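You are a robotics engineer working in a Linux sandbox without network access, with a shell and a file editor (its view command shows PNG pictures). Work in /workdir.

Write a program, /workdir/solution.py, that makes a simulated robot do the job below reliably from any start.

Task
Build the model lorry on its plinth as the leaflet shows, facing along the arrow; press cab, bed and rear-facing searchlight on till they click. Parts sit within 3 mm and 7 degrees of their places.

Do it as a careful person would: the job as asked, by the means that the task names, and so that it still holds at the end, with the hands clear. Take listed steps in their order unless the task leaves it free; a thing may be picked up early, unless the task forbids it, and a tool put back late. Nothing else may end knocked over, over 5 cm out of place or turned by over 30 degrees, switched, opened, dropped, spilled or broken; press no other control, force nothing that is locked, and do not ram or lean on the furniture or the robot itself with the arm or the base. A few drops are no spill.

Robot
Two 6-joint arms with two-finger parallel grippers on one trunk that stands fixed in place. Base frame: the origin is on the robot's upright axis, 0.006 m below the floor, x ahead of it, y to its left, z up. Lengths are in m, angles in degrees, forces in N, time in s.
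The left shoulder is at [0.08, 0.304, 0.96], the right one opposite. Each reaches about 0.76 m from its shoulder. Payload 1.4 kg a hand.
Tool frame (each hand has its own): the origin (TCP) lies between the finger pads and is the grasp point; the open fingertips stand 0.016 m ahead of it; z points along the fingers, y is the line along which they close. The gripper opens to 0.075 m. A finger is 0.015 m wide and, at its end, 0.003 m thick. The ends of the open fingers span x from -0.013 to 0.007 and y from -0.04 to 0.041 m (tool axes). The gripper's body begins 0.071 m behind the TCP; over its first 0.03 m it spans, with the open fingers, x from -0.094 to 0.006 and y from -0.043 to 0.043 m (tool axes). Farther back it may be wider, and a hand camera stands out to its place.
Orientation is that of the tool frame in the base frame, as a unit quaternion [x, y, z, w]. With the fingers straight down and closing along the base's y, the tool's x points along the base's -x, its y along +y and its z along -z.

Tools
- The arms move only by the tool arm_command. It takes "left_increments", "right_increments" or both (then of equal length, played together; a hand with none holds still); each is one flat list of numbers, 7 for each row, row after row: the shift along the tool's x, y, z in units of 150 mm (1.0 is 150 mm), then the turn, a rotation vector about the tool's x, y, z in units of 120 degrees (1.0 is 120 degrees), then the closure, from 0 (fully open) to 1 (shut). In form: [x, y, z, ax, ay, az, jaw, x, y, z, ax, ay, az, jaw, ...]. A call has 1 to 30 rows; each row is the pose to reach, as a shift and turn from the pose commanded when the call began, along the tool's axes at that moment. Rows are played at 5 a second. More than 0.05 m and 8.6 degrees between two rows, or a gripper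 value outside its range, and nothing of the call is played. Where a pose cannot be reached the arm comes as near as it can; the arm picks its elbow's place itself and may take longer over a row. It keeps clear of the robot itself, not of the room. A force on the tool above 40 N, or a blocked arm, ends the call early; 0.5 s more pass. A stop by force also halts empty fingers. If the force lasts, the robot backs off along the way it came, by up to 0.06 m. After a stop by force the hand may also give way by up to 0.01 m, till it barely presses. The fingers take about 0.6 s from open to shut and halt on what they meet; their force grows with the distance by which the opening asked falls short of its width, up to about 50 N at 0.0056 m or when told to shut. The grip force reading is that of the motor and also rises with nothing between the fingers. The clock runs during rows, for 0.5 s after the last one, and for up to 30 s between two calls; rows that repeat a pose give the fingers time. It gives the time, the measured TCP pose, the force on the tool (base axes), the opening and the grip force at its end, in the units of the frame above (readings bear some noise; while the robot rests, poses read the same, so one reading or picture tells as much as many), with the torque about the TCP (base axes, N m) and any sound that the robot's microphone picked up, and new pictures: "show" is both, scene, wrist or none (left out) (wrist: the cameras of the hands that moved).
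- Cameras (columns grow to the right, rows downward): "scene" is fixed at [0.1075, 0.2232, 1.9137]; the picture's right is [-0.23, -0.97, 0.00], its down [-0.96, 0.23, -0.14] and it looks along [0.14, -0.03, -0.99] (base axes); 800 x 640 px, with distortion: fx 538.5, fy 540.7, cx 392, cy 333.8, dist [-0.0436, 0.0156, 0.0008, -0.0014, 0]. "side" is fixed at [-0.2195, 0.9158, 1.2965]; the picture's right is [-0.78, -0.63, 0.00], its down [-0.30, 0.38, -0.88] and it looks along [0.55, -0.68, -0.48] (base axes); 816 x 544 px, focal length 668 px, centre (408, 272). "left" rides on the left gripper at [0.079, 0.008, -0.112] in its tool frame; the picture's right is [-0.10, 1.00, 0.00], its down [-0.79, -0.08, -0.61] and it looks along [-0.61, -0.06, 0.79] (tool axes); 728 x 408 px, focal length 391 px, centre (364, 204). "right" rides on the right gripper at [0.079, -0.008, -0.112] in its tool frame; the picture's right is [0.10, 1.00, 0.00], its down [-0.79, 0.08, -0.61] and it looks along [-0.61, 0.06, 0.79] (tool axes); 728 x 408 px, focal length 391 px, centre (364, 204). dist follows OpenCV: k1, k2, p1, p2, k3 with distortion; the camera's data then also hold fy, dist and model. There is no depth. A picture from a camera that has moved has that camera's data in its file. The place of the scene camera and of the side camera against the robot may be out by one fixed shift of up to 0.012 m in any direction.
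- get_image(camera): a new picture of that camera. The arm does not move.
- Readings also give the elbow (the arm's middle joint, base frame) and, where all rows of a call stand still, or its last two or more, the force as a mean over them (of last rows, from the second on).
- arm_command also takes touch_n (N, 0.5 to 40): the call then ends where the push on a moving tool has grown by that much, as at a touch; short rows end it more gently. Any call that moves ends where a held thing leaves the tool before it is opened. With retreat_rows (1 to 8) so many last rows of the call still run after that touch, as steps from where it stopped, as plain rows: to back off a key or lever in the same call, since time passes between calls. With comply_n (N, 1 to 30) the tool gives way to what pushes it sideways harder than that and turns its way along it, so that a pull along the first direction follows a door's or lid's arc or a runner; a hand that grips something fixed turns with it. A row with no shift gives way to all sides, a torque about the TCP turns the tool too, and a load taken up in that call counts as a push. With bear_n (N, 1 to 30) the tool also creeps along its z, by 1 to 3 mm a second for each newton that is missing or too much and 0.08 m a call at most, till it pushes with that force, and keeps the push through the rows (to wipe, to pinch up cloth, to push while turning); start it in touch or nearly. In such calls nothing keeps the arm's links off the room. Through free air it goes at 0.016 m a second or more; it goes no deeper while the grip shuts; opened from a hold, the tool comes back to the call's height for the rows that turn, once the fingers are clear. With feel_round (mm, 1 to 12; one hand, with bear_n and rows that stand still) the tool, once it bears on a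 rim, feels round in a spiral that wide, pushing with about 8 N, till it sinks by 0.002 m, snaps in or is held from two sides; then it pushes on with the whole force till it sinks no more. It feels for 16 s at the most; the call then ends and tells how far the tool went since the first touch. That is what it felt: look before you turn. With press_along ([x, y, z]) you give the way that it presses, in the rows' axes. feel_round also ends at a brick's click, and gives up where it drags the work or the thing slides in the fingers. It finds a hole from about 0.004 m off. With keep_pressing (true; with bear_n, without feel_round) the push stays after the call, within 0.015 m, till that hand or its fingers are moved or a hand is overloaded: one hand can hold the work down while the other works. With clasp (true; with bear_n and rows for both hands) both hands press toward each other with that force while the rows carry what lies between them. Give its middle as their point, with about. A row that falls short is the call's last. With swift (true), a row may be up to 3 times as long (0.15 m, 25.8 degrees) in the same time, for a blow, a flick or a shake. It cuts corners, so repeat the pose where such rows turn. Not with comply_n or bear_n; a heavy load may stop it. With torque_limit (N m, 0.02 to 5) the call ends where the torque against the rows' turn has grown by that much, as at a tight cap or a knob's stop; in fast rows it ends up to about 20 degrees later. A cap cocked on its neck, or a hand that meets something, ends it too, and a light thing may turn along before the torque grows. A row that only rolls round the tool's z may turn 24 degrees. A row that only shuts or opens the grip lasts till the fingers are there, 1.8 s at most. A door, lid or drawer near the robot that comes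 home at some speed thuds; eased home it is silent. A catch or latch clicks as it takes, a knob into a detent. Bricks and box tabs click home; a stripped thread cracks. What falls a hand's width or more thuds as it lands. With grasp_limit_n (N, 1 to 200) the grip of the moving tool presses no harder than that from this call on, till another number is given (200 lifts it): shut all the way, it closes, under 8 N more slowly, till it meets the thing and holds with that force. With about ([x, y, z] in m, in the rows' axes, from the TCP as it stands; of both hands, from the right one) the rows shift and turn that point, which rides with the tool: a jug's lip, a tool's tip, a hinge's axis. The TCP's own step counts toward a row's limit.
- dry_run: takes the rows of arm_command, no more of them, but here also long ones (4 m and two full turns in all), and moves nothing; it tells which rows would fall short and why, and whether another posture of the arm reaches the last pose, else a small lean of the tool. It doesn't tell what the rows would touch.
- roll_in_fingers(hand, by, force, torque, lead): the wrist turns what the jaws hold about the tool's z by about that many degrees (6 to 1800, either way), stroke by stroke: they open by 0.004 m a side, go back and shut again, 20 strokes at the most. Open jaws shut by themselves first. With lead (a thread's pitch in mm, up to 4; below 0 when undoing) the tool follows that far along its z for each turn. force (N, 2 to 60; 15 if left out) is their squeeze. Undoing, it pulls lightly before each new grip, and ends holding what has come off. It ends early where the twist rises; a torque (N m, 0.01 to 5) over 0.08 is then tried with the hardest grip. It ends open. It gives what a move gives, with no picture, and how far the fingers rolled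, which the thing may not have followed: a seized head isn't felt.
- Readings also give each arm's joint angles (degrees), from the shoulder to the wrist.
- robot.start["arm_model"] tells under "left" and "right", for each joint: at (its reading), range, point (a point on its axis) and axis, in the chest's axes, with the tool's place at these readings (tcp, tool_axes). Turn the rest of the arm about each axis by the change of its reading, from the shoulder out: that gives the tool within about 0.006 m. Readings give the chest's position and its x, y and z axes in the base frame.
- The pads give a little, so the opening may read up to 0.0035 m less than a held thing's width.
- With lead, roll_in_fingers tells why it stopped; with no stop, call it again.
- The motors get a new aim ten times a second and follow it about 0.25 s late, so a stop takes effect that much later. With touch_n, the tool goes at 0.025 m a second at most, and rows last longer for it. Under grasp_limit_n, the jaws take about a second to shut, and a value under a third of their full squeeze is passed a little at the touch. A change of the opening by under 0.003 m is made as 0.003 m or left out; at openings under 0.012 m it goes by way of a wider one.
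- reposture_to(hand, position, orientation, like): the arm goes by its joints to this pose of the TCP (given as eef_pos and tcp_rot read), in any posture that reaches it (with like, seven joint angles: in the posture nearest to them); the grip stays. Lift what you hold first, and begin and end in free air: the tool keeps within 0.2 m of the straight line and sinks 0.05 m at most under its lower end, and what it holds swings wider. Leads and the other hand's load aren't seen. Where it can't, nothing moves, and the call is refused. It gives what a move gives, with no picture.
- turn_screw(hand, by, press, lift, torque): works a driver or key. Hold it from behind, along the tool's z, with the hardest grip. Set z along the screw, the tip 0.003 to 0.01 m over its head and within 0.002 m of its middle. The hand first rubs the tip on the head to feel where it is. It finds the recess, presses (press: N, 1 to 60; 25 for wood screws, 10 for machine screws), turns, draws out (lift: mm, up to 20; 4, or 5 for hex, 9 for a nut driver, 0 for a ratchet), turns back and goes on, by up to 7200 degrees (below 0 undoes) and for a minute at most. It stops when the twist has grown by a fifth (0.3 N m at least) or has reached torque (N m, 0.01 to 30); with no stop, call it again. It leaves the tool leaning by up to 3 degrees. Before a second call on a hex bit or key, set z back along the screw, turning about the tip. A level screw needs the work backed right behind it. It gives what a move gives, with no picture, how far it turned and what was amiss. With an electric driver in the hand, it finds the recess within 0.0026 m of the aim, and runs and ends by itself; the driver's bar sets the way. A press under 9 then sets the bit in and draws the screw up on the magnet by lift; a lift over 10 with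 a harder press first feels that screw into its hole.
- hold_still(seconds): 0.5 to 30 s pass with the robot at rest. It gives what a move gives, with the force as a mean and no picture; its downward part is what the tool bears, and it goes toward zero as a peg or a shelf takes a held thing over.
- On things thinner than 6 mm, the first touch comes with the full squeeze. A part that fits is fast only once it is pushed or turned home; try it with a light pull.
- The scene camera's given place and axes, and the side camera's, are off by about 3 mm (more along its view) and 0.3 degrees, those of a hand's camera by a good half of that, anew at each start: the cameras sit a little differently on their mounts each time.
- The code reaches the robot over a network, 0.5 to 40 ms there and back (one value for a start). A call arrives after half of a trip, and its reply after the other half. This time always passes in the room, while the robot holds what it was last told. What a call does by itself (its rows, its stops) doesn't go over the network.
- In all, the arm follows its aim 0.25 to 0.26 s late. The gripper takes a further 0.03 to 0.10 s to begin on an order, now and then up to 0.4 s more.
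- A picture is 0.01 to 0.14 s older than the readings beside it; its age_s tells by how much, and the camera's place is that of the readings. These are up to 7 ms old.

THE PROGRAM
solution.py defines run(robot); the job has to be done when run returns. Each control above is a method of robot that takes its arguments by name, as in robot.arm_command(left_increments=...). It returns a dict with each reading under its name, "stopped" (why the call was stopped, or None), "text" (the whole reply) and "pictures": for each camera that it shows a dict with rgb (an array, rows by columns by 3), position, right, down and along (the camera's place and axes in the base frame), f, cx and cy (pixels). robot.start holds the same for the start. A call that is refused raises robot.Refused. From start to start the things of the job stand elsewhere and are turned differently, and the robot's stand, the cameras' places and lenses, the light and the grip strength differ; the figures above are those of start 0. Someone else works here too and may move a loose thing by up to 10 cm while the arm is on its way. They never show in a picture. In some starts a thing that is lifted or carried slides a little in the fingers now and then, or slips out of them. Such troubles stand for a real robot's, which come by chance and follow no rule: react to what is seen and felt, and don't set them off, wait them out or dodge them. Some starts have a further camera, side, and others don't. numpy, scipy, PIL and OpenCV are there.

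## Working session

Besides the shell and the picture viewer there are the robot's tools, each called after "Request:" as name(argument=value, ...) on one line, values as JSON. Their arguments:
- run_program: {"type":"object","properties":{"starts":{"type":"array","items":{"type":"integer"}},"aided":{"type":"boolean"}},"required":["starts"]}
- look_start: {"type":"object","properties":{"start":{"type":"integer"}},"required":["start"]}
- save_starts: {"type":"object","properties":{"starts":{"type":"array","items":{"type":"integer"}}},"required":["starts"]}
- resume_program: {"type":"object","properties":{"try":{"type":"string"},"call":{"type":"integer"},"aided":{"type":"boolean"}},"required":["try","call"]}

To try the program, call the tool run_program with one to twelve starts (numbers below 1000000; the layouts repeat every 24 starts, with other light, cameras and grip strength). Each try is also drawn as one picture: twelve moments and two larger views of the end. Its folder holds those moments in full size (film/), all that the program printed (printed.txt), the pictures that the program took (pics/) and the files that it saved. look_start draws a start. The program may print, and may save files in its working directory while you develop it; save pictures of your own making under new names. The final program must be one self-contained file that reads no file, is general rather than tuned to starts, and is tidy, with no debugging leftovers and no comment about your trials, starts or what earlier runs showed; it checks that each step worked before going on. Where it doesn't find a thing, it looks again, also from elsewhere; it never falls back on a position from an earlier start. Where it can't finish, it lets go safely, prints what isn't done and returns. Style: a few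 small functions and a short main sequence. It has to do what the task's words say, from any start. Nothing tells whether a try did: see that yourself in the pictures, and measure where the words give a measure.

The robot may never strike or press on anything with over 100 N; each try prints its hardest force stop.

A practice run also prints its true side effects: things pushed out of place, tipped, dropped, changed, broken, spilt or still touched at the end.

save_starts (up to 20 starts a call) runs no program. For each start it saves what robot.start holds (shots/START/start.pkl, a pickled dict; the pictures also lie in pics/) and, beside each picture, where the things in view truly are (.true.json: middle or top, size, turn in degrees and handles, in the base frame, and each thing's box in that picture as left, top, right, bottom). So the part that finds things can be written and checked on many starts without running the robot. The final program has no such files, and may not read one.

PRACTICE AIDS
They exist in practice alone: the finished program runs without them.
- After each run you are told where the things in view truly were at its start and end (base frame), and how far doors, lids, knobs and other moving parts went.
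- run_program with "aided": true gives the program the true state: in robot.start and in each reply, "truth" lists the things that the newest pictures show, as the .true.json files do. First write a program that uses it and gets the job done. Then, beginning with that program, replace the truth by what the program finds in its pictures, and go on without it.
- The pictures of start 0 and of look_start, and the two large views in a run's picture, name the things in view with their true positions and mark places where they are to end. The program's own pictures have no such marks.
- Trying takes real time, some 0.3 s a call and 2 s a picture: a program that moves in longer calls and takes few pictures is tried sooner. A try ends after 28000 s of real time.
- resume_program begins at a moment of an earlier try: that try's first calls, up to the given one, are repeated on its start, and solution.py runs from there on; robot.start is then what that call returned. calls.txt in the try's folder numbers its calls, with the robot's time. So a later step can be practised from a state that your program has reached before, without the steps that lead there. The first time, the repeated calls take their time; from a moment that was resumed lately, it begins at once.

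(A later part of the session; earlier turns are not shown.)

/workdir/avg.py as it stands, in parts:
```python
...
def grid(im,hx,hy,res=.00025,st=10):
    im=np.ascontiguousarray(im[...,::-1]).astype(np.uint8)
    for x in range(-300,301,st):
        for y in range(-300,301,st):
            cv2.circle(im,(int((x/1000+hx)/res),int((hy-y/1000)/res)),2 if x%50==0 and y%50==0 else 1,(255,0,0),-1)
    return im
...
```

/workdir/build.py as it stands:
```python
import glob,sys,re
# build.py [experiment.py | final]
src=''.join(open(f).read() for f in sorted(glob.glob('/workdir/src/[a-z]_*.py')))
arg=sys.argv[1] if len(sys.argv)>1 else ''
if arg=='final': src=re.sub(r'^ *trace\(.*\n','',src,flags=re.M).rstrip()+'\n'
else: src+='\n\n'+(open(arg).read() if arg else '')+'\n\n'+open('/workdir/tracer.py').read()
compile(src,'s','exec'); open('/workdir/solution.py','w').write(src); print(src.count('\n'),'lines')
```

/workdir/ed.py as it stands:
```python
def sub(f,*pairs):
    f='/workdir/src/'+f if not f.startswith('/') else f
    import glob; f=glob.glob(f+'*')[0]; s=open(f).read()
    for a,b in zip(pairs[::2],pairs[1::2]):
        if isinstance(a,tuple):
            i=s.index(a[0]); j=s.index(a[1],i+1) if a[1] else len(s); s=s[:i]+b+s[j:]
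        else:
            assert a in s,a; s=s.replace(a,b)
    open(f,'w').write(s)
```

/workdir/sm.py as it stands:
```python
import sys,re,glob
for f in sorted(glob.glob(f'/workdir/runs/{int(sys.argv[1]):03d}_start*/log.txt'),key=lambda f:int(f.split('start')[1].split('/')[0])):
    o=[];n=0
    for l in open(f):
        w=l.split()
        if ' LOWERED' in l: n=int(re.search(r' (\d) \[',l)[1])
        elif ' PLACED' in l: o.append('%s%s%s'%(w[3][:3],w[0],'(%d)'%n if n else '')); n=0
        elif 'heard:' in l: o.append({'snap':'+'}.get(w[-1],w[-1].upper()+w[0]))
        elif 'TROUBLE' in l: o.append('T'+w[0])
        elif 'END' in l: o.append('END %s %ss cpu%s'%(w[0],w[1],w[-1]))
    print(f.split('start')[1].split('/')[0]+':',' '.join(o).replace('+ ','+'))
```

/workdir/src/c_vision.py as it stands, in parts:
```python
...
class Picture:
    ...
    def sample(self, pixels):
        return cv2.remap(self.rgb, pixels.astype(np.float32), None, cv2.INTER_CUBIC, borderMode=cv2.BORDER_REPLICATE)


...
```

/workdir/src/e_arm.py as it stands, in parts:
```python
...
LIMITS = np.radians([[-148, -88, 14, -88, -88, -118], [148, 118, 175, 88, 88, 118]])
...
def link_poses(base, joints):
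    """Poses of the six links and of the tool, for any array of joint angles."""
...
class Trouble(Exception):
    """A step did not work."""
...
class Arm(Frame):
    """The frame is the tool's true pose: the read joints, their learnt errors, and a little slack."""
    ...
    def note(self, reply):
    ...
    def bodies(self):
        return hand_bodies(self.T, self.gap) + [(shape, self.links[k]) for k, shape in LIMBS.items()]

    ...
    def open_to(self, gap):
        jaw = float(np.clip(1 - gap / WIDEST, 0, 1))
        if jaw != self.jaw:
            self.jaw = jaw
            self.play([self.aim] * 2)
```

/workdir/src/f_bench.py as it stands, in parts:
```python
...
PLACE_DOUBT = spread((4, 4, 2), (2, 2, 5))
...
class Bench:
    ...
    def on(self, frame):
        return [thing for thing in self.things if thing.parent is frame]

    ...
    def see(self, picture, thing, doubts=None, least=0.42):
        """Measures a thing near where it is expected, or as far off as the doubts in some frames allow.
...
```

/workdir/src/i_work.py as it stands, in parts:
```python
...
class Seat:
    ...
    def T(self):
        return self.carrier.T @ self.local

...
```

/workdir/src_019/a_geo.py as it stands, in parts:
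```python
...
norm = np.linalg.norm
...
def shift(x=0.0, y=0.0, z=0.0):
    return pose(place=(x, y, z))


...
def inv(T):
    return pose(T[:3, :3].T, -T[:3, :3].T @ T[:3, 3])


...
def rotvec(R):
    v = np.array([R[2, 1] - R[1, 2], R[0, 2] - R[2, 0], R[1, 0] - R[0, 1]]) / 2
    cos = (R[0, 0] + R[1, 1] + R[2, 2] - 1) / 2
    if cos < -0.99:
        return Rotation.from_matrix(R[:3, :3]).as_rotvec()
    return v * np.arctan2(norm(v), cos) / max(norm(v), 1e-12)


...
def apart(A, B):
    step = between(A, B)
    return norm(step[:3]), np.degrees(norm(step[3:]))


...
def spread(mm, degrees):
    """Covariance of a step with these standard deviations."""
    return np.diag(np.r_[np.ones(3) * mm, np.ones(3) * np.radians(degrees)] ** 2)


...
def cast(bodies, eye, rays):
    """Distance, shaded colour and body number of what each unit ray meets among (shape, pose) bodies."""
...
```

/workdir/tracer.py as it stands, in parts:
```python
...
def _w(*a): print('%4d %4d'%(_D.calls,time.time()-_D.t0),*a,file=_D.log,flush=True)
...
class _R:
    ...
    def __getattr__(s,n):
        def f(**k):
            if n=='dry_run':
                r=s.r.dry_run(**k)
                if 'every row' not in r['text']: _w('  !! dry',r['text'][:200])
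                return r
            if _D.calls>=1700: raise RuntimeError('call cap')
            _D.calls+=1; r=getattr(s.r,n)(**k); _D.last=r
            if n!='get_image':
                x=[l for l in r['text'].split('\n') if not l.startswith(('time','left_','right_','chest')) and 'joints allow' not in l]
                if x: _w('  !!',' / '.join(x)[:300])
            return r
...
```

```bash
cd /workdir && for f in runs/019_start*/log.txt; do grep -E "hover|LOWERED axle|PLACED axle" $f | grep -B2 "PLACED axle" | grep -v "^--" | awk '{printf "%s | ", substr($0, index($0,"[ ")>0? 11:11)} /PLACED/{print ""}' | sed 's/\[\[.*\]\] lorry False//; s/LOWERED axle//; s/PLACED axle//' | cut -c1-150; done; sed -n '/^def lying/,/^$/p;/^def cast/,/^$/p' src/*.py
```

```text
hover [-0.4 -1.5  4.8 -0.2 -0.1 -0.4] |  0 [-0.3 -0.3  1.8 -1.1 -0.3 -0.4] |   [-0.4 -0.3  1.6 -1.9 -0.2 -0.3] | 
hover [-0.9 -1.2  5.6 -0.2 -0.   0. ] |  0 [ 0.6  0.3  0.3  0.1 -0.5  0.1] |   [ 0.8 -0.  -0.1  0.1 -0.5  0.1] | 
hover [-1.4 -1.6  5.8 -0.3  0.1 -0.5] |  0 [-1.1 -0.6  2.1 -1.2 -0.4 -0.5] |   [-2.1 -0.5  2.1 -2.  -0.4 -0.5] | 
hover [-0.6 -1.8  5.9 -0.2 -0.2  0.1] |  0 [-0.6 -0.8  1.5 -1.4 -0.4  0. ] |   [-0.7 -0.9  2.  -2.1 -0.1 -0.1] | 
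hover [-0.2 -0.4  4.  -0.1 -0.1  0. ] |  1 [ 0.6  0.5 -0.   0.2 -0.4  0.1] |   [ 0.6  0.5  0.2 -0.  -0.4  0.2] | 
hover [-0.6 -0.6  3.6  0.3 -0.3  0. ] |  0 [-0.   0.1  0.9  0.6 -0.5  0. ] |   [-1.4  0.1  0.3 -0.  -0.4  0. ] | 
hover [-0.6 -0.4  4.6 -0.4 -0.2 -0.1] |  0 [ 0.1  1.   0.3  0.1 -0.4 -0.1] |   [-1.6  1.1  0.3 -0.1  0.  -0.2] | 
hover [ 0.7 -1.   4.3 -0.4  0.3  0. ] |  0 [0.2 0.4 0.2 0.1 0.4 0. ] |   [-1.5  0.5  0.5 -0.  -0.  -0.1] | 
hover [-0.4 -1.5  6.   0.1  1.  -0.1] |  0 [ 0.5  0.  -0.   0.2  0.7  0. ] |   [-1.1  0.1  0.2 -0.   0.7 -0.1] | 
hover [-0.7 -0.6  4.7 -0.4 -0.1 -0. ] |  0 [ 0.1  0.5 -0.1  0.2 -0.4  0. ] |   [ 0.5 -0.3  0.2 -0.  -0.1  0.4] | 
hover [-0.3 -1.3  4.6  1.1  0.9 -0.2] |  0 [-0.1 -1.   0.8  1.1  0.7 -0.2] |   [-0.4 -0.6  0.   0.   1.   0.3] | 
hover [-1.1 -1.   6.1 -0.2 -0.  -0.1] |  0 [ 0.   0.1  0.2  0.2 -0.4 -0.1] |   [ 1.1  0.2  0.5 -0.1 -0.2 -0. ] | 
hover [-0.9 -1.5  5.4 -0.6 -0.3  0.1] |  0 [ 0.2  0.8 -0.1  0.1 -0.6  0.1] |   [-0.1  0.8 -0.1  0.3 -0.4  0.1] | 
hover [-0.6 -0.3  3.5 -0.4 -0.3 -0.3] |  1 [ 0.4  0.9  0.2  0.1 -0.6 -0.4] |   [ 0.2  1.   0.4  0.2 -0.7 -0.3] | 
hover [-1.2 -1.3  4.9 -0.3  0.1 -0. ] |  1 [-1.  -0.5  1.6 -1.1 -0.2 -0.1] |   [-0.6 -0.4  2.  -1.8 -0.1  0. ] | 
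hover [-0.2 -1.1  5.3 -0.1  0.4  0.2] |  0 [0.5 0.6 0.  0.2 0.2 0.2] |   [ 0.5  0.6 -0.1 -0.   0.5  0.2] | 
hover [-0.9 -1.1  5.4 -0.1  0.1  0.2] |  1 [ 0.   0.1  0.4  0.2 -0.2  0.2] |   [-1.   0.3  0.1  0.1 -0.2 -0. ] | 
hover [-1.1 -1.5  6.  -0.   0.6 -0.4] |  0 [ 0.1  0.3  0.3  0.3  0.2 -0.3] |   [-1.5  0.4  0.3 -0.   0.6 -0.2] | 
hover [-1.1 -1.5  5.4  0.1  0.5  0.1] |  0 [-0.2 -0.7  1.8 -2.3  0.2 -0. ] |   [-1.4 -0.5  2.  -2.   0.2  0.2] | 
hover [-1.  -0.9  5.2 -0.3  0.1  0.7] |  0 [ 0.5  0.2  0.6  0.  -0.3  0.7] |   [-0.8  0.1  0.2  0.1  0.1  0.9] | 
hover [-1.2 -0.7  4.6 -0.1  0.   0.4] |  0 [ 0.3  0.6  0.4  0.2 -0.3  0.4] |   [-1.3  0.6  0.3  0.1 -0.1  0.4] | 
hover [-0.8 -1.8  5.2 -0.4  0.4  0.1] |  0 [-0.2  0.7 -0.2  0.3  0.3  0.1] |   [-0.2  0.7 -0.1  0.3  0.3  0.1] | 
hover [-0.5 -0.6  3.3 -0.4 -0.5  0.6] |  0 [ 0.2  0.3  0.1 -0.  -0.7  0.6] |   [ 0.   1.2  1.4  0.2 -0.5  0.6] | 
hover [-1.  -2.   6.  -0.4 -0.4  0.3] |  0 [-0.1 -0.5  1.3 -1.  -0.9  0.2] |   [-0.4  0.3  0.6  0.2 -0.9  0.1] | 
hover [-0.3 -0.8  3.8 -0.1  0.1 -0.1] |  0 [ 0.2  0.3  0.1  0.1 -0.1 -0.1] |   [-1.5  0.2  0.1 -0.   0.3 -0. ] | 
hover [-1.  -0.6  5.6 -0.4 -0.  -0.3] |  0 [ 0.2  0.5  0.3  0.  -0.3 -0.2] |   [-1.2  0.5  0.1  0.1 -0.3 -0.2] | 
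hover [-0.6 -0.6  4.3  0.3  0.2 -0. ] |  0 [-0.1  0.2  0.6  0.4  0.  -0. ] |   [-0.5  0.2  0.   0.  -0.2 -0.1] | 
hover [-0.3 -1.9  5.7 -0.5 -0.  -0.1] |  0 [ 0.3  0.3 -0.1  0.2 -0.2 -0.1] |   [-0.4  0.4  0.3  0.1 -0.1 -0. ] | 
hover [-0.4 -0.4  2.9  0.  -0.4  0.2] |  0 [ 0.3  0.5  0.2  0.2 -0.5  0.2] |   [-1.5  0.4  0.1 -0.  -0.4  0. ] | 
hover [-0.7 -1.   5.  -0.1  0.3  0.2] |  1 [ 0.1  0.7  0.2  0.4 -0.   0.2] |   [ 0.7  0.6  0.4 -0.1 -0.1  0.1] | 
hover [-0.2 -1.6  5.6 -0.1  0.1  0.6] |  0 [ 0.3  0.   0.1  0.2 -0.2  0.7] |   [ 0.1  0.   0.   0.  -0.2  0.5] | 
hover [-0.1 -0.7  4.7 -0.5  0.2 -0.1] |  0 [ 0.7  0.4  0.3 -0.  -0.  -0.1] |   [-1.1  0.4  0.1  0.   0.3 -0.1] | 
hover [-1.2 -1.3  5.4  0.2 -0.  -0. ] |  1 [-0.4 -0.   0.5  0.6 -0.3 -0. ] |   [ 1.  -0.3  0.5 -0.  -0.4  0. ] | 
hover [ 1.  -1.   4.8  0.  -0.6  0.1] |  0 [-0.   0.1  0.4  0.2 -0.3  0.1] |   [-1.3  0.1  0.1 -0.  -0.1  0.1] | 
hover [ 0.4 -1.8  6.  -0.2 -0.4 -0.1] |  0 [-0.3  0.3  0.6  0.3 -0.2 -0. ] |   [-1.5  0.4  0.4  0.1 -0.5 -0.1] | 
hover [-0.7 -0.6  6.  -0.8  0.3  0.2] |  0 [ 0.2  0.7  0.9 -0.4 -0.   0.2] |   [-0.1  1.   0.4  0.1  0.   0.1] | 
def lying(mm, degrees):
    """Uncertainty of a thing that lies on something level."""
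    return spread((mm, mm, 0.5), (1, 1, degrees))

def cast(bodies, eye, rays):
    """Distance, shaded colour and body number of what each unit ray meets among (shape, pose) bodies."""
    depth, which = np.full(len(rays), np.inf), np.full(len(rays), -1)
    colour = np.tile(TABLE, (len(rays), 1))
```

```bash
cd /workdir && cat > /tmp/e.py <<'EOF'
from ed import sub
sub('i_','shift(x, 0, 21), 1.5','shift(x, 0.4, 21), 1.5')
sub('f_','''        spots = grid.reshape(-1, 3)
''','''        spots = self.tops(grid.reshape(-1, 3), thing) if thing.astray else grid.reshape(-1, 3)
''','''    def find(self, picture''','''    def tops(self, spots, thing):
        """Spots of the table, raised to where a thing that falls there would land."""
        sky = spots.mean(0) + 20000 * Z
        reach = norm(spots - sky, axis=1)
        depth = cast(self.bodies([thing, *self.on(thing), *self.arms]), sky, (spots - sky) / reach[:, None])[0]
        return spots + np.maximum(reach - depth, 0)[:, None] * Z

    def find(self, picture''','''SLOT_PLAY =''','''FALL_DOUBT = spread(8, 8)
SLOT_PLAY =''')
sub('h_','''            if bench.see(picture, thing, least=0.3 if unmoved else 0.42):''','''            if bench.see(picture, thing, {thing: FALL_DOUBT if thing.astray else PLACE_DOUBT}, 0.3 if unmoved else 0.42):''')
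EOF
PYTHONPATH=. python3 /tmp/e.py
cat > exp_drop.py <<'EOF'
import random as _random
class DROP: names=None; armed=None; rnd=None
_insert=insert
def insert(bench,arm,seat,end):
    if DROP.names is None:
        DROP.rnd=_random.Random(int(bench.overhead.local[0,3]*10)); T=bench.things
        DROP.names=DROP.rnd.sample([t for t in T[3:-4] if t is not bench.block],3)+DROP.rnd.sample(T[-4:],2)
        _w('WILL DROP',[t.name for t in DROP.names])
    if seat.part in DROP.names: DROP.names.remove(seat.part); DROP.armed=arm
    return _insert(bench,arm,seat,end)
_play=Arm.play
def _p(self,aims):
    if DROP.armed is not self: return _play(self,aims)
    DROP.armed=None
    rows=[self.aim]
    for aim in np.clip(aims, LIMITS[0] + 0.005, LIMITS[1] - 0.005):
        mm, degrees = apart(*link_poses(self.base, np.array([rows[-1], aim]))[-1])
        rows += list(np.linspace(rows[-1], aim, int(max(mm / 42, degrees / 7.5, np.abs(aim - rows[-1]).max() / 0.14)) + 2)[1:])
    n=len(rows); k=min(max(2,int(n*DROP.rnd.uniform(.25,.75))),26); rows=rows[:k+3]
    tools = link_poses(self.base, np.array(rows))[-1]
    steps = [np.r_[T[:3, 3] / 150, np.degrees(rotvec(T)) / 120, self.jaw if i<k-1 else max(0,1-(self.gap+10)/75)] for i,T in enumerate(inv(tools[0]) @ tools[1:])]
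    if max(norm(s[3:6]) for s in steps)>1.25: return _play(self,aims)
    reply=self.robot.arm_command(**{self.side+'_increments':np.ravel(steps).tolist()}); self.aim=rows[-1]; self.note(reply)
    _w('DROPPED at row',k,'of',n)
    self.jaw=0.5; self.open_to(0)
    raise Trouble('the held thing left the tool')
Arm.play=_p
EOF
sed -i 's/_D.calls>=1700/_D.calls>=2200/' tracer.py
python3 build.py exp_drop.py; cat t4b.py | head -40
```

```text
2222 lines
from t4 import *
for s in map(int,sys.argv[1:]):
    b=world(s); out=[]; t0=time.time(); seats=leaflet_steps(b); bl=b['slotted block']
    def sh(t,ss):
        m=plan_shift(b,t,ss); out.append('[%s %.0f r%s %s]'%(t.name[:3],G[-1][1],G[-1][2],m and '%d/%d'%apart(t.T,m.end)))
        if m: t.attach(b.table,m.end,lying(1,1))
    for x in seats[3:]:
        if x.part.parent is b.table and x.outlook(b)[0].min()>pick_costs(b,x.part)[0].min()+6: sh(x.part,[x])
    for x in seats:
        t=x.part; g=x.T
        if x is seats[9] and max(y.effort(*y.outlook(b)) for y in seats[9:12])>21: sh(bl,seats[9:12])
        if t.parent:
          try:
            m=plan(b,t,g); _,c,ch=G[-1]; lean=lambda T:np.degrees(np.arccos(-T[2,2].clip(-1,1))); h=ch[-1][0]
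            if c>10: out.append('%s %s%d/%d'%(t.name[:3],''.join(x[0][0].side[0] for x in ch[:1]+ch[1::2]),c,lean((m.end if m.final else grip_costs(b,t,g@t.kind.twins,[h])[1][0])@h[1].tool)+.5)+('*' if h[1].width==9 else ''))
          except Trouble as e: out.append(t.name[:3]+' FAIL%.0f,%.0f'%tuple(c.min() for c in x.outlook(b)))
        t.attach(x.carrier,g,lying(1,1))
    print(s,'%ds'%(time.time()-t0),' '.join(out),flush=True)
```

Request:
run_program(starts=[44,45,46,47,27,29,32,33])

```text
start 44: the program ran to its end; ended at 2179 s after 2641 calls; force stops 0; side effects: none; picture: runs/022_start44/film.png
truly, at the start (base frame, m): wheel axle middle [0.372, 0.442, 0.753], turned 38.0 degrees; wheel axle middle [0.29, 0.292, 0.753], turned 18.0 degrees; wheel axle middle [0.354, 0.564, 0.753], turned -166.0 degrees; lorry chassis middle [0.15, 0.564, 0.75], turned -49.0 degrees; model radiator middle [0.44, -0.271, 0.752], turned 102.0 degrees; lorry bonnet middle [0.303, -0.224, 0.75], turned 164.0 degrees; spare wheel middle [0.373, 0.003, 0.739], turned -3.0 degrees; side board middle [0.467, -0.066, 0.754], turned -106.0 degrees; side board middle [0.502, -0.076, 0.754], turned -106.0 degrees; tail board middle [0.536, -0.086, 0.754], turned -106.0 degrees; lorry cab middle [0.304, 0.109, 0.756], turned 21.0 degrees; lorry bed middle [0.36, -0.101, 0.757], turned 9.0 degrees; searchlight middle [0.476, 0.036, 0.75], turned -83.0 degrees; slotted block middle [0.502, -0.076, 0.741], turned -106.0 degrees; leaflet middle [0.673, 0.193, 0.865], turned -79.0 degrees
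truly, at the end (base frame, m): wheel axle middle [0.422, 0.127, 0.767], turned 103.0 degrees; wheel axle middle [0.344, 0.215, 0.761], turned 64.0 degrees; wheel axle middle [0.414, 0.173, 0.767], turned 103.0 degrees; lorry chassis middle [0.293, 0.538, 0.75], turned -36.0 degrees; model radiator middle [0.44, -0.271, 0.752], turned 102.0 degrees; lorry bonnet middle [0.303, -0.224, 0.75], turned 164.0 degrees; spare wheel middle [0.373, 0.003, 0.739], turned -3.0 degrees; side board middle [0.467, -0.066, 0.754], turned -106.0 degrees; side board middle [0.502, -0.076, 0.754], turned -106.0 degrees; tail board middle [0.536, -0.086, 0.754], turned -106.0 degrees; lorry cab middle [0.304, 0.109, 0.756], turned 21.0 degrees; lorry bed middle [0.36, -0.101, 0.757], turned 9.0 degrees; searchlight middle [0.476, 0.036, 0.75], turned -83.0 degrees
Setback: the held thing left the tool
Setback: the chassis does not go in
Setback: the chassis does not go in
Setback: the chassis does not go in
Setback: the chassis does not go in
Setback: the chassis does not go in
Setback: the chassis does not go in
Setback: the chassis does not go in
Not done: chassis, bonnet, radiator, cab, bed, spare wheel, side board, side board, tail board, searchlight

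start 45: the program ran to its end; ended at 2501 s after 3203 calls; force stops 2, the hardest at 40 N; side effects: none; picture: runs/022_start45/film.png
truly, at the start (base frame, m): wheel axle middle [0.525, 0.353, 0.752], turned -81.0 degrees; wheel axle middle [0.387, 0.22, 0.752], turned 114.0 degrees; wheel axle middle [0.494, 0.504, 0.752], turned 157.0 degrees; lorry chassis middle [0.325, 0.474, 0.749], turned 67.0 degrees; model radiator middle [0.261, 0.056, 0.751], turned 62.0 degrees; lorry bonnet middle [0.251, 0.18, 0.749], turned 58.0 degrees; spare wheel middle [0.318, 0.124, 0.738], turned -93.0 degrees; side board middle [0.463, -0.144, 0.753], turned -98.0 degrees; side board middle [0.499, -0.149, 0.753], turned -98.0 degrees; tail board middle [0.534, -0.154, 0.753], turned -98.0 degrees; lorry cab middle [0.447, -0.365, 0.755], turned -29.0 degrees; lorry bed middle [0.309, -0.175, 0.756], turned 121.0 degrees; searchlight middle [0.217, -0.317, 0.749], turned 118.0 degrees; slotted block middle [0.499, -0.149, 0.74], turned -98.0 degrees; leaflet middle [0.738, 0.108, 0.864], turned -88.0 degrees
truly, at the end (base frame, m): wheel axle middle [0.444, 0.153, 0.766], turned 85.0 degrees; wheel axle middle [0.429, -0.011, 0.766], turned 85.0 degrees; wheel axle middle [0.433, 0.037, 0.766], turned 85.0 degrees; lorry chassis middle [0.437, 0.081, 0.778], turned -95.0 degrees; model radiator middle [0.446, 0.183, 0.806], turned -96.0 degrees; lorry bonnet middle [0.443, 0.151, 0.804], turned 85.0 degrees; spare wheel middle [0.318, 0.124, 0.738], turned -93.0 degrees; side board middle [0.481, -0.171, 0.753], turned -82.0 degrees; side board middle [0.515, -0.16, 0.753], turned -83.0 degrees; tail board middle [0.55, -0.156, 0.753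], turned -83.0 degrees; lorry cab middle [0.439, 0.105, 0.819], turned -96.0 degrees; lorry bed middle [0.279, -0.107, 0.756], turned -132.0 degrees; searchlight middle [0.217, -0.317, 0.749], turned 118.0 degrees
Setback: the held thing left the tool
Setback: the held thing left the tool
Setback: the cab does not go in
Setback: the cab does not go in
Setback: the right arm was stopped: stopped in row 30 (right hand): the force on the tool passed its limit at 40 N (the readings are from after the stop); the commanded pose is now the measured one
Setback: the cab does not go in
Setback: the cab does not go in
Setback: the fingers do not get round the bed
Setback: the right arm was stopped: stopped in row 3 (right hand): the force on the tool passed its limit at 40 N (the readings are from after the stop); the commanded pose is now the measured one
Setback: the fingers do not get round the bed
Setback: the bed is not where it was
Setback: the bed is not where it was
Setback: the fingers do not get round the bed
Setback: the fingers do not get round the bed
Not done: bed, spare wheel, side board, side board, tail board, searchlight

start 46: the program ran to its end; ended at 1682 s after 1584 calls; force stops 0; side effects: none; picture: runs/022_start46/film.png
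truly, at the start (base frame, m): wheel axle middle [0.643, 0.182, 0.763], turned -55.0 degrees; wheel axle middle [0.697, 0.278, 0.763], turned 89.0 degrees; wheel axle middle [0.674, 0.436, 0.763], turned -126.0 degrees; lorry chassis middle [0.439, 0.246, 0.759], turned -113.0 degrees; model radiator middle [0.448, -0.264, 0.762], turned -56.0 degrees; lorry bonnet middle [0.28, -0.233, 0.76], turned 159.0 degrees; spare wheel middle [0.427, 0.0, 0.749], turned -159.0 degrees; side board middle [0.54, -0.228, 0.764], turned -136.0 degrees; side board middle [0.565, -0.254, 0.764], turned -136.0 degrees; tail board middle [0.59, -0.28, 0.764], turned -136.0 degrees; lorry cab middle [0.369, -0.461, 0.766], turned 136.0 degrees; lorry bed middle [0.356, -0.129, 0.767], turned -98.0 degrees; searchlight middle [0.267, -0.456, 0.76], turned 6.0 degrees; slotted block middle [0.565, -0.254, 0.75], turned -136.0 degrees
truly, at the end (base frame, m): wheel axle middle [0.574, 0.039, 0.777], turned -105.0 degrees; wheel axle middle [0.532, -0.119, 0.777], turned -105.0 degrees; wheel axle middle [0.544, -0.073, 0.777], turned -105.0 degrees; lorry chassis middle [0.555, -0.03, 0.789], turned -105.0 degrees; model radiator middle [0.581, 0.069, 0.817], turned -105.0 degrees; lorry bonnet middle [0.572, 0.037, 0.815], turned -105.0 degrees; spare wheel middle [0.533, -0.111, 0.82], turned -35.0 degrees; side board middle [0.577, -0.101, 0.827], turned -105.0 degrees; side board middle [0.5, -0.081, 0.827], turned -105.0 degrees; tail board middle [0.524, -0.146, 0.827], turned 165.0 degrees; lorry cab middle [0.561, -0.007, 0.83], turned -105.0 degrees; lorry bed middle [0.538, -0.093, 0.822], turned -105.0 degrees; searchlight middle [0.544, -0.073, 0.859], turned -105.0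 degrees
Setback: the held thing left the tool
Setback: the held thing left the tool
Setback: the held thing left the tool
Setback: the held thing left the tool
Setback: the held thing left the tool
The lorry is built.

start 47: the program ran to its end; ended at 912 s after 898 calls; force stops 0; side effects: none; picture: runs/022_start47/film.png
truly, at the start (base frame, m): wheel axle middle [0.456, 0.503, 0.763], turned 164.0 degrees; wheel axle middle [0.479, 0.232, 0.763], turned 86.0 degrees; wheel axle middle [0.358, 0.042, 0.763], turned -9.0 degrees; lorry chassis middle [0.29, 0.318, 0.759], turned -98.0 degrees; model radiator middle [0.577, -0.551, 0.762], turned 106.0 degrees; lorry bonnet middle [0.483, -0.255, 0.76], turned -64.0 degrees; spare wheel middle [0.273, -0.064, 0.749], turned -125.0 degrees; side board middle [0.554, -0.301, 0.764], turned -79.0 degrees; side board middle [0.59, -0.295, 0.764], turned -79.0 degrees; tail board middle [0.625, -0.288, 0.764], turned -79.0 degrees; lorry cab middle [0.355, -0.363, 0.766], turned 101.0 degrees; lorry bed middle [0.352, -0.189, 0.767], turned -79.0 degrees; searchlight middle [0.479, -0.361, 0.76], turned -26.0 degrees; slotted block middle [0.59, -0.295, 0.75], turned -79.0 degrees; leaflet middle [0.691, 0.09, 0.875], turned -76.0 degrees
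truly, at the end (base frame, m): wheel axle middle [0.666, 0.269, 0.766], turned 142.0 degrees; wheel axle middle [0.475, -0.067, 0.777], turned 94.0 degrees; wheel axle middle [0.467, 0.049, 0.777], turned 94.0 degrees; lorry chassis middle [0.472, -0.023, 0.789], turned -86.0 degrees; model radiator middle [0.463, 0.079, 0.817], turned -86.0 degrees; lorry bonnet middle [0.466, 0.046, 0.815], turned -86.0 degrees; spare wheel middle [0.273, -0.064, 0.749], turned -125.0 degrees; side board middle [0.554, -0.301, 0.764], turned -79.0 degrees; side board middle [0.59, -0.295, 0.764], turned -79.0 degrees; tail board middle [0.625, -0.288, 0.764], turned -79.0 degrees; lorry cab middle [0.409, -0.353, 0.775], turned 85.0 degrees; lorry bed middle [0.352, -0.189, 0.767], turned -79.0 degrees; searchlight middle [0.479, -0.361, 0.76], turned -26.0 degrees; slotted block middle [0.59, -0.295, 0.75], turned -79.0 degrees
Setback: the held thing left the tool
Setback: the held thing left the tool
Setback: the held thing left the tool
Setback: the right arm would not get there
Setback: the right arm would not get there
Setback: the right arm would not get there
Setback: the right arm would not get there
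Setback: the right arm would not get there
Setback: the right arm would not get there
Setback: the right arm would not get there
Setback: the right arm would not get there
Setback: the right arm would not get there
Setback: the right arm would not get there
Setback: the right arm would not get there
Setback: the right arm would not get there
Setback: the right arm would not get there
Setback: the right arm would not get there
Not done: cab, bed, spare wheel, side board, side board, tail board, searchlight

start 27: the program ran to its end; ended at 1296 s after 1093 calls; force stops 0; side effects: none; picture: runs/022_start27/film.png
truly, at the start (base frame, m): wheel axle middle [0.381, 0.343, 0.768], turned 99.0 degrees; wheel axle middle [0.668, 0.094, 0.768], turned -158.0 degrees; wheel axle middle [0.57, 0.462, 0.768], turned -90.0 degrees; lorry chassis middle [0.385, 0.178, 0.765], turned 86.0 degrees; model radiator middle [0.529, -0.324, 0.767], turned -79.0 degrees; lorry bonnet middle [0.426, -0.007, 0.765], turned -122.0 degrees; spare wheel middle [0.562, 0.344, 0.754], turned 117.0 degrees; side board middle [0.693, -0.208, 0.769], turned -66.0 degrees; side board middle [0.726, -0.193, 0.769], turned -66.0 degrees; tail board middle [0.759, -0.179, 0.769], turned -66.0 degrees; lorry cab middle [0.454, -0.444, 0.771], turned -85.0 degrees; lorry bed middle [0.384, -0.271, 0.772], turned 92.0 degrees; searchlight middle [0.718, -0.37, 0.765], turned -21.0 degrees
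truly, at the end (base frame, m): wheel axle middle [0.557, -0.076, 0.782], turned 95.0 degrees; wheel axle middle [0.544, 0.087, 0.782], turned -85.0 degrees; wheel axle middle [0.553, -0.028, 0.782], turned -85.0 degrees; lorry chassis middle [0.55, 0.016, 0.794], turned -85.0 degrees; model radiator middle [0.541, 0.118, 0.822], turned -85.0 degrees; lorry bonnet middle [0.544, 0.085, 0.82], turned 95.0 degrees; spare wheel middle [0.562, 0.344, 0.754], turned 117.0 degrees; side board middle [0.698, -0.214, 0.769], turned -66.0 degrees; side board middle [0.73, -0.203, 0.769], turned -66.0 degrees; tail board middle [0.759, -0.179, 0.769], turned -66.0 degrees; lorry cab middle [0.729, -0.118, 0.772], turned -151.0 degrees; lorry bed middle [0.384, -0.271, 0.772], turned 92.0 degrees; searchlight middle [0.718, -0.37, 0.765], turned -21.0 degrees
Setback: the held thing left the tool
Setback: the held thing left the tool
Setback: the radiator is not where it was
Setback: the held thing left the tool
Setback: no way to bring the cab to its place
Setback: no way to bring the cab to its place
Setback: no way to bring the cab to its place
Setback: no way to bring the cab to its place
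Setback: no way to bring the cab to its place
Setback: no way to bring the cab to its place
Setback: no way to bring the cab to its place
Not done: cab, bed, spare wheel, side board, side board, tail board, searchlight

start 29: the program ran to its end; ended at 1876 s after 1661 calls; force stops 0; side effects: none; picture: runs/022_start29/film.png
truly, at the start (base frame, m): wheel axle middle [0.747, 0.441, 0.77], turned 92.0 degrees; wheel axle middle [0.531, 0.194, 0.77], turned -106.0 degrees; wheel axle middle [0.646, 0.356, 0.77], turned -118.0 degrees; lorry chassis middle [0.388, 0.382, 0.767], turned -94.0 degrees; model radiator middle [0.385, -0.357, 0.769], turned -179.0 degrees; lorry bonnet middle [0.274, -0.339, 0.767], turned -147.0 degrees; spare wheel middle [0.402, 0.14, 0.756], turned -132.0 degrees; side board middle [0.469, -0.278, 0.771], turned -77.0 degrees; side board middle [0.504, -0.27, 0.771], turned -77.0 degrees; tail board middle [0.539, -0.262, 0.771], turned -77.0 degrees; lorry cab middle [0.388, -0.187, 0.773], turned 134.0 degrees; lorry bed middle [0.345, -0.049, 0.774], turned -99.0 degrees; searchlight middle [0.585, -0.118, 0.767], turned 66.0 degrees; slotted block middle [0.504, -0.27, 0.758], turned -77.0 degrees
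truly, at the end (base frame, m): wheel axle middle [0.487, -0.014, 0.784], turned -101.0 degrees; wheel axle middle [0.508, 0.1, 0.784], turned 79.0 degrees; wheel axle middle [0.478, -0.061, 0.784], turned -101.0 degrees; lorry chassis middle [0.495, 0.029, 0.796], turned -101.0 degrees; model radiator middle [0.514, 0.13, 0.824], turned -101.0 degrees; lorry bonnet middle [0.508, 0.097, 0.822], turned -100.0 degrees; spare wheel middle [0.479, -0.054, 0.828], turned -56.0 degrees; side board middle [0.444, -0.026, 0.835], turned 80.0 degrees; side board middle [0.523, -0.04, 0.835], turned 80.0 degrees; tail board middle [0.473, -0.088, 0.835], turned -10.0 degrees; lorry cab middle [0.499, 0.052, 0.838], turned -101.0 degrees; lorry bed middle [0.483, -0.035, 0.83], turned -100.0 degrees; searchlight middle [0.487, -0.014, 0.866], turned -100.0 degrees
Setback: the axle is not where it was
Setback: the held thing left the tool
Setback: the held thing left the tool
Setback: the held thing left the tool
Setback: the held thing left the tool
Setback: the held thing left the tool
Setback: no way to bring the searchlight to its place
Setback: no way to bring the searchlight to its place
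Setback: no way to bring the searchlight to its place
The lorry is built.

start 32: the program ran to its end; ended at 1890 s after 2042 calls; force stops 0; side effects: none; picture: runs/022_start32/film.png
truly, at the start (base frame, m): wheel axle middle [0.557, 0.187, 0.752], turned -159.0 degrees; wheel axle middle [0.58, 0.316, 0.752], turned -102.0 degrees; wheel axle middle [0.631, 0.379, 0.752], turned 77.0 degrees; lorry chassis middle [0.366, 0.301, 0.748], turned -93.0 degrees; model radiator middle [0.549, -0.097, 0.751], turned 102.0 degrees; lorry bonnet middle [0.274, -0.109, 0.749], turned 35.0 degrees; spare wheel middle [0.311, 0.076, 0.738], turned 2.0 degrees; side board middle [0.428, -0.235, 0.753], turned -82.0 degrees; side board middle [0.464, -0.23, 0.753], turned -82.0 degrees; tail board middle [0.5, -0.225, 0.753], turned -82.0 degrees; lorry cab middle [0.209, -0.427, 0.754], turned 90.0 degrees; lorry bed middle [0.299, -0.276, 0.756], turned 10.0 degrees; searchlight middle [0.517, -0.373, 0.748], turned -150.0 degrees; slotted block middle [0.464, -0.23, 0.739], turned -82.0 degrees; leaflet middle [0.744, -0.113, 0.863], turned -91.0 degrees
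truly, at the end (base frame, m): wheel axle middle [0.468, 0.022, 0.766], turned 89.0 degrees; wheel axle middle [0.451, -0.086, 0.766], turned -99.0 degrees; wheel axle middle [0.459, -0.038, 0.766], turned 81.0 degrees; lorry chassis middle [0.393, 0.252, 0.748], turned -133.0 degrees; model radiator middle [0.549, -0.097, 0.751], turned 102.0 degrees; lorry bonnet middle [0.274, -0.109, 0.749], turned 35.0 degrees; spare wheel middle [0.311, 0.076, 0.738], turned 2.0 degrees; side board middle [0.428, -0.235, 0.753], turned -82.0 degrees; side board middle [0.464, -0.23, 0.753], turned -82.0 degrees; tail board middle [0.5, -0.225, 0.753], turned -82.0 degrees; lorry cab middle [0.209, -0.427, 0.754], turned 90.0 degrees; lorry bed middle [0.299, -0.276, 0.756], turned 10.0 degrees; searchlight middle [0.517, -0.373, 0.748], turned -150.0 degrees
Setback: the held thing left the tool
Setback: the held thing left the tool
Setback: the chassis does not go in
Setback: the chassis does not go in
Setback: the chassis does not go in
Setback: the left arm would not get there
Setback: the chassis does not go in
Setback: the chassis does not go in
Not done: chassis, bonnet, radiator, cab, bed, spare wheel, side board, side board, tail board, searchlight

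start 33: the program ran to its end; ended at 1945 s after 1865 calls; force stops 0; side effects: lorry axle1 on the floor; picture: runs/022_start33/film.png
truly, at the start (base frame, m): wheel axle middle [0.583, 0.246, 0.752], turned -160.0 degrees; wheel axle middle [0.391, 0.049, 0.752], turned -171.0 degrees; wheel axle middle [0.674, 0.378, 0.752], turned 7.0 degrees; lorry chassis middle [0.411, 0.404, 0.749], turned -92.0 degrees; model radiator middle [0.398, -0.055, 0.751], turned -119.0 degrees; lorry bonnet middle [0.301, -0.044, 0.749], turned -39.0 degrees; spare wheel middle [0.643, 0.091, 0.738], turned 30.0 degrees; side board middle [0.547, -0.321, 0.753], turned -71.0 degrees; side board middle [0.581, -0.309, 0.753], turned -71.0 degrees; tail board middle [0.615, -0.298, 0.753], turned -71.0 degrees; lorry cab middle [0.359, -0.372, 0.755], turned -82.0 degrees; lorry bed middle [0.346, -0.176, 0.756], turned 86.0 degrees; searchlight middle [0.494, -0.203, 0.75], turned -15.0 degrees; slotted block middle [0.581, -0.309, 0.74], turned -71.0 degrees
truly, at the end (base frame, m): wheel axle middle [0.513, -0.056, 0.766], turned 79.0 degrees; wheel axle middle [-0.406, 0.265, 0.013], turned 97.0 degrees; wheel axle middle [0.536, 0.057, 0.766], turned 79.0 degrees; lorry chassis middle [0.522, -0.013, 0.778], turned -101.0 degrees; model radiator middle [0.542, 0.087, 0.806], turned -101.0 degrees; lorry bonnet middle [0.535, 0.055, 0.804], turned 79.0 degrees; spare wheel middle [0.506, -0.095, 0.809], turned -19.0 degrees; side board middle [0.47, -0.067, 0.816], turned -102.0 degrees; side board middle [0.549, -0.083, 0.816], turned 78.0 degrees; tail board middle [0.498, -0.131, 0.816], turned -12.0 degrees; lorry cab middle [0.526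, 0.01, 0.819], turned -100.0 degrees; lorry bed middle [0.509, -0.078, 0.811], turned -102.0 degrees; searchlight middle [0.513, -0.056, 0.848], turned -102.0 degrees
Setback: the held thing left the tool
Setback: the held thing left the tool
Setback: the axle is not where it was
Setback: the held thing left the tool
Setback: the held thing left the tool
Setback: the held thing left the tool
The lorry is built.
```

```bash
cd /workdir && cat lg.py; python3 sm.py 22; for s in 44 32 47 33; do echo == $s; grep -v "settle\|doubted" runs/022_start$s/log.txt | grep -A22 -m1 "DROPPED" | cut -c1-150; done
```

```text
import sys,re
# lg.py run from to [all]
run=sys.argv[1]; a=int(sys.argv[2]) if len(sys.argv)>2 else 0; b=int(sys.argv[3]) if len(sys.argv)>3 else 99999; full=len(sys.argv)>4
r,s=run.split('_'); n=0
for l in open(f'/workdir/runs/{int(r):03d}_start{s}/log.txt'):
    m=re.match(r' *(\d+) +(\d+) (.*)',l)
    if not m: 
        if b==99999 and (not l.startswith(' ') or 'File' in l): print(l.rstrip()[:160])
        continue
    if not a<=int(m[1])<=b: continue
    t=re.sub(r'\s+',' ',m[3]).replace('[ ','[').replace(' ]',']').replace('. ',' ').replace('.]',']').strip()
    if t.startswith('settle') and not full: n+=1; continue
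    if t.startswith('see') and not full:
        v=re.search(r'([01]\.\d\d) \d+ \[(.*)\]',t); x=[abs(float(k)) for k in v[2].split()]
        if float(v[1])>=.5 and max(x)<3: continue
    if t.startswith('find') and not full and float(re.search(r'(-?\d\.\d\d)|$',t)[1] or 0)>.35: continue
    if 'bottle' in t: continue
    print(m[1],('(s%d) '%(n-1) if n>1 else '')+t[:200]); n=0
27: axl97 axl144 axl202 cha297 T324 bon418 T443 T468 rad567 T591 T600 T606 T612 T618 T624 T631 T638 END 643 1078s cpu113
29: T66 axl106 axl156 T180 axl227 cha278 bon357 rad417 T438 +cab521 +bed575 THUD610 T611 spa660 sid723 THUD751 T752 sid810 tai856 THUD883 T884 T891 T896 T902 +sea987 END 994 1709s cpu160
32: axl106 axl154 T180 axl231 T255 T435 T595 T760 T838 T990 T1205 END 1235 2015s cpu139
33: T89 THUD90 axl144 T169 axl220 T234 axl292 cha389 bon451 rad526 +cab589 T614 +bed692 spa754 sid820 T848 sid903 tai962 THUD988 T989 +sea1077 END 1093 1751s cpu155
44: axl100 axl141 axl188 T209 T384 T545 T745 T952 T1140 T1322 T1555 END 1588 2470s cpu155
45: T72 axl116 axl166 axl223 cha273 bon327 rad377 T401 T597 T794 T801 T997 T1195 N1545 cab1553 T1579 T1599 T1631 T1649 T1671 T1700 T1773 END 1791 2532s cpu150
46: T61 axl111 T137 axl187 axl240 T265 cha331 bon386 rad477 +cab532 +bed595 spa651 sid707 T738 sid798 tai854 T880 +sea930 END 937 1543s cpu125
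47: axl89 axl140 THUD164 T165 axl223 cha284 T314 bon431 rad500 T523 T525 T525 T525 T525 T525 T525 T525 T525 T525 T525 T525 T525 T525 T525 END 525 857s cpu77
== 44
 208  413 DROPPED at row 14 of 25
 209  415 TROUBLE the held thing left the tool
 212  421   find s chassis 0.52 0.32 0.18 [385.9 416.7 758.8] [-0. -0.  1.]
 216  431   find l chassis 0.34 0.22 0.15 [386.  408.7 758. ] [-0. -0.  1.]
 216  432   see l chassis 0.82 609 [-3.   3.5  7.8 -4.5 -0.6 -1.2]
 216  432 PLAN chassis 3.5 [('l', 50, 0)]
 219  435   see l chassis 0.97 395 [-0.1  0.5  0.2 -0.1 -0.2  0.1]
 220  435   see l chassis 0.97 394 [-0.   0.   0.1 -0.  -0.   0. ]
 223  438   see l chassis 0.97 366 [ 0.2  0.4  0.   0.  -0.  -0. ]
 225  440 gripped 49.3 50 [-0.2 -0.1  1.2  0.2  0.3 -0.1]
 227  443   see l chassis 0.93 333 [-0.   0.1  0.   0.1  0.   0.1]
 231  455   see l chassis 0.89 310 [-0.   0.   0.1 -0.  -0.   0. ]
 231  455   see l plinth 0.93 106 [ 0.1  0.1  0.3 -0.  -0.   0. ]
 232  456   see r plinth 0.52 788 [-0.4  0.2  0.2  0.   0.   0. ]
 232  456   see r chassis 0.72 707 [-0.1  0.8  0.7 -0.1  0.1 -0. ]
 234  459   see l chassis 0.82 313 [ 0. -0. -0.  0. -0.  0.]
 234  459   see l plinth 0.87 182 [ 0.7  0.1  0.6 -0.  -0.1 -0. ]
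 235  460   see r plinth 0.53 682 [-0.1 -0.1  0.1 -0.  -0.  -0. ]
 235  460   see r chassis 0.75 746 [ 0.   0.2 -0.2 -0.   0.1 -0. ]
 240  466   see l chassis 0.82 313 [ 0. -0. -0. -0. -0.  0.]
 240  466   see l plinth 0.82 152 [-0.3 -0.1 -0.  -0.   0.  -0.1]
 241  467   see r plinth 0.51 668 [-0.1 -0.1  0.  -0.  -0.  -0. ]
 241  467   see r chassis 0.74 752 [ 0.1  0.2  0.2 -0.   0.  -0. ]
== 32
 179  347 DROPPED at row 5 of 19
 180  348 TROUBLE the held thing left the tool
 187  359   find s axle 0.68 0.67 0.27 [613.4 214.6 752.5] [-0.  0.  1.]
 190  366   find l axle 0.66 0.66 0.18 [613.1 212.8 752.9] [-0. -0.  1.]
 190  366   see l axle 0.95 331 [-0.  -0.   0.1 -0.   0.  -0. ]
 190  366 PLAN axle 6.9 [('l', 12, 20)]
 194  371   see l axle 0.98 435 [ 0.3 -0.7  0.1 -0.1 -0.3 -0. ]
 196  374   see l axle 0.98 443 [-0.  -0.1  0.  -0.  -0.   0. ]
 202  379   see l axle 0.97 489 [ 0.6  0.2  0.  -0.  -0.1  0. ]
 204  380 gripped 11.0 12 [-0.2  0.4  0.3  0.5  0.4 -0.1]
 206  383   see l axle 0.97 283 [ 0.2  0.1 -0.4 -0.  -0.1 -0.1]
 209  394   see l axle 0.94 239 [ 0.1 -0.  -0.1  0.  -0.  -0. ]
 209  394   see l plinth 0.92 273 [ 0.6  1.3 -0.8  0.1 -0.   0.1]
 210  395   see r plinth 0.85 897 [ 1.1 -1.1  0.7  0.  -0.1 -0.1]
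 210  395   see r axle 0.85 213 [ 0.1  0.  -0.  -0.  -0.1  0. ]
 212  398   see l axle 0.98 267 [ 0.  -0.  -0.   0.   0.1 -0. ]
 212  398   see l plinth 0.79 378 [ 1.4  0.2  0.6 -0.1  0.  -0. ]
 213  399   see r plinth 0.84 793 [-0.2 -0.3  0.2  0.  -0.  -0. ]
 213  399   see r axle 0.89 205 [-0.   0.1 -0.3 -0.  -0.1  0. ]
 216  402   see l axle 0.95 265 [-0.  0.  0.  0.  0. -0.]
 216  402   see l plinth 0.72 408 [ 0.3  0.3 -0.3  0.  -0.1  0. ]
 217  403   see r plinth 0.83 780 [-0.1 -0.2  0.2  0.  -0.  -0. ]
 217  403   see r axle 0.78 182 [-0.   0.1 -0.1  0.  -0.   0. ]
== 47
 164  334 DROPPED at row 9 of 33
 165  335 TROUBLE the held thing left the tool
 171  345   find s axle 0.25 0.24 0.24 [ 464.1 -106.8  799.1] [-0.  0.  1.]
 174  352   find r axle 0.23 0.22 0.08 [ 477.7 -115.8  776. ] [-0.  0.  1.]
 174  352   see r axle 0.90 181 [ 0.1  0.1 -0.2 -0.   0.2  0.1]
 174  352 PLAN axle 4.6 [('r', 12, 9)]
 177  356   see r axle 0.93 174 [-0.9  0.8 -0.1 -0.2  0.3  0.1]
 178  357   see r axle 0.94 177 [-0.  -0.   0.  -0.1  0.   0. ]
 181  360   see r axle 0.94 223 [ 0.   0.5 -0.1 -0.1 -0.1 -0. ]
 184  363 gripped 10.7 12 [-0.3  0.4  0.3  0.2 -0.4 -0.6]
 186  365   see r axle 0.97 146 [-0.2 -0.1  0.3 -0.  -0.   0. ]
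 191  380   see r axle 0.94 288 [-0.1 -0.   0.1  0.   0.1  0. ]
 191  380   see r plinth 0.92 399 [-0.2  0.9 -0.1  0.  -0.1  0. ]
 192  381   see l plinth 0.88 391 [-0.1 -0.2  0.7  0.1 -0.   0.1]
 192  381   see l axle 0.69 235 [ 0.1 -0.1  0.   0.   0.  -0. ]
 194  384   see r axle 0.97 292 [-0.1 -0.   0.   0.   0.1  0. ]
 194  384   see r plinth 0.83 428 [ 0.5 -0.   0.5 -0.  -0.   0. ]
 195  385   see l plinth 0.85 305 [-0. -0.  0.  0. -0.  0.]
 195  385   see l axle 0.77 184 [ 0.7  0.2  0.4  0.  -0.  -0. ]
 203  393   see r axle 0.97 288 [-0.2 -0.   0.  -0.   0.1  0. ]
 203  393   see r plinth 0.83 383 [-0.1 -0.  -0.2 -0.  -0.   0. ]
 204  394   see l plinth 0.86 234 [-0.1 -0.  -0.1  0.   0.   0. ]
 204  394   see l axle 0.76 186 [-0.3 -0.4  0.   0.  -0.1  0. ]
== 33
  88  231 DROPPED at row 10 of 17
  89  233 TROUBLE the held thing left the tool
  90  233   !! heard: thud, thud
  96  243   find s axle 0.32 0.32 0.31 [677.7 379.7 751.6] [-0.  0.  1.]
 100  250   find l axle 0.28 0.24 0.06 [672.8 379.5 751.2] [-0.  0.  1.]
 100  250   see l axle 0.89 191 [ 1.8  0.5 -2.6 -0.7  0.1 -1. ]
 100  250 PLAN axle 10.3 [('l', 12, 28)]
 104  257   see l axle 0.94 153 [ 1.2 -1.8 -1.  -1.1  0.  -0.9]
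 106  259   see l axle 0.95 142 [-0.  -0.5 -0.8 -0.2  0.  -0.1]
 113  264   see l axle 0.97 169 [-0.2 -6.5  2.1 -0.2  0.5 -0.8]
 119  270 gripped 11.0 12 [-0.1  0.3  0.5  0.1 -0.3  0.1]
 121  272   see l axle 0.87 133 [-0.2 -1.3  0.6  0.3 -0.   0.2]
 126  293   see l axle 0.96 284 [ 0.3 -0.1 -0.1 -0.  -0.1 -0. ]
 126  293   see l plinth 0.77 681 [-0.1 -0.4  0.7 -0.   0.1 -0. ]
 127  294   see r plinth 0.90 388 [-0.7  0.2  0.1 -0.   0.  -0.1]
 127  294   see r axle 0.88 283 [ 0.3  0.2 -0.3 -0.  -0.1  0.1]
 129  296   see l axle 0.96 281 [ 0. -0. -0.  0.  0. -0.]
 129  296   see l plinth 0.70 661 [-0.2  0.3  0.2  0.   0.  -0. ]
 130  297   see r plinth 0.86 342 [-0.1 -0.   0.  -0.   0.  -0. ]
 130  297   see r axle 0.88 294 [ 0.3 -0.1 -0.3 -0.  -0.1  0.1]
 133  301   see l axle 0.94 283 [-0.   0.   0.   0.   0.1 -0. ]
 133  301   see l plinth 0.70 642 [ 0.  -0.1  0.1 -0.  -0.  -0. ]
 134  302   see r plinth 0.85 315 [-0.1 -0.   0.  -0.   0.  -0. ]
```

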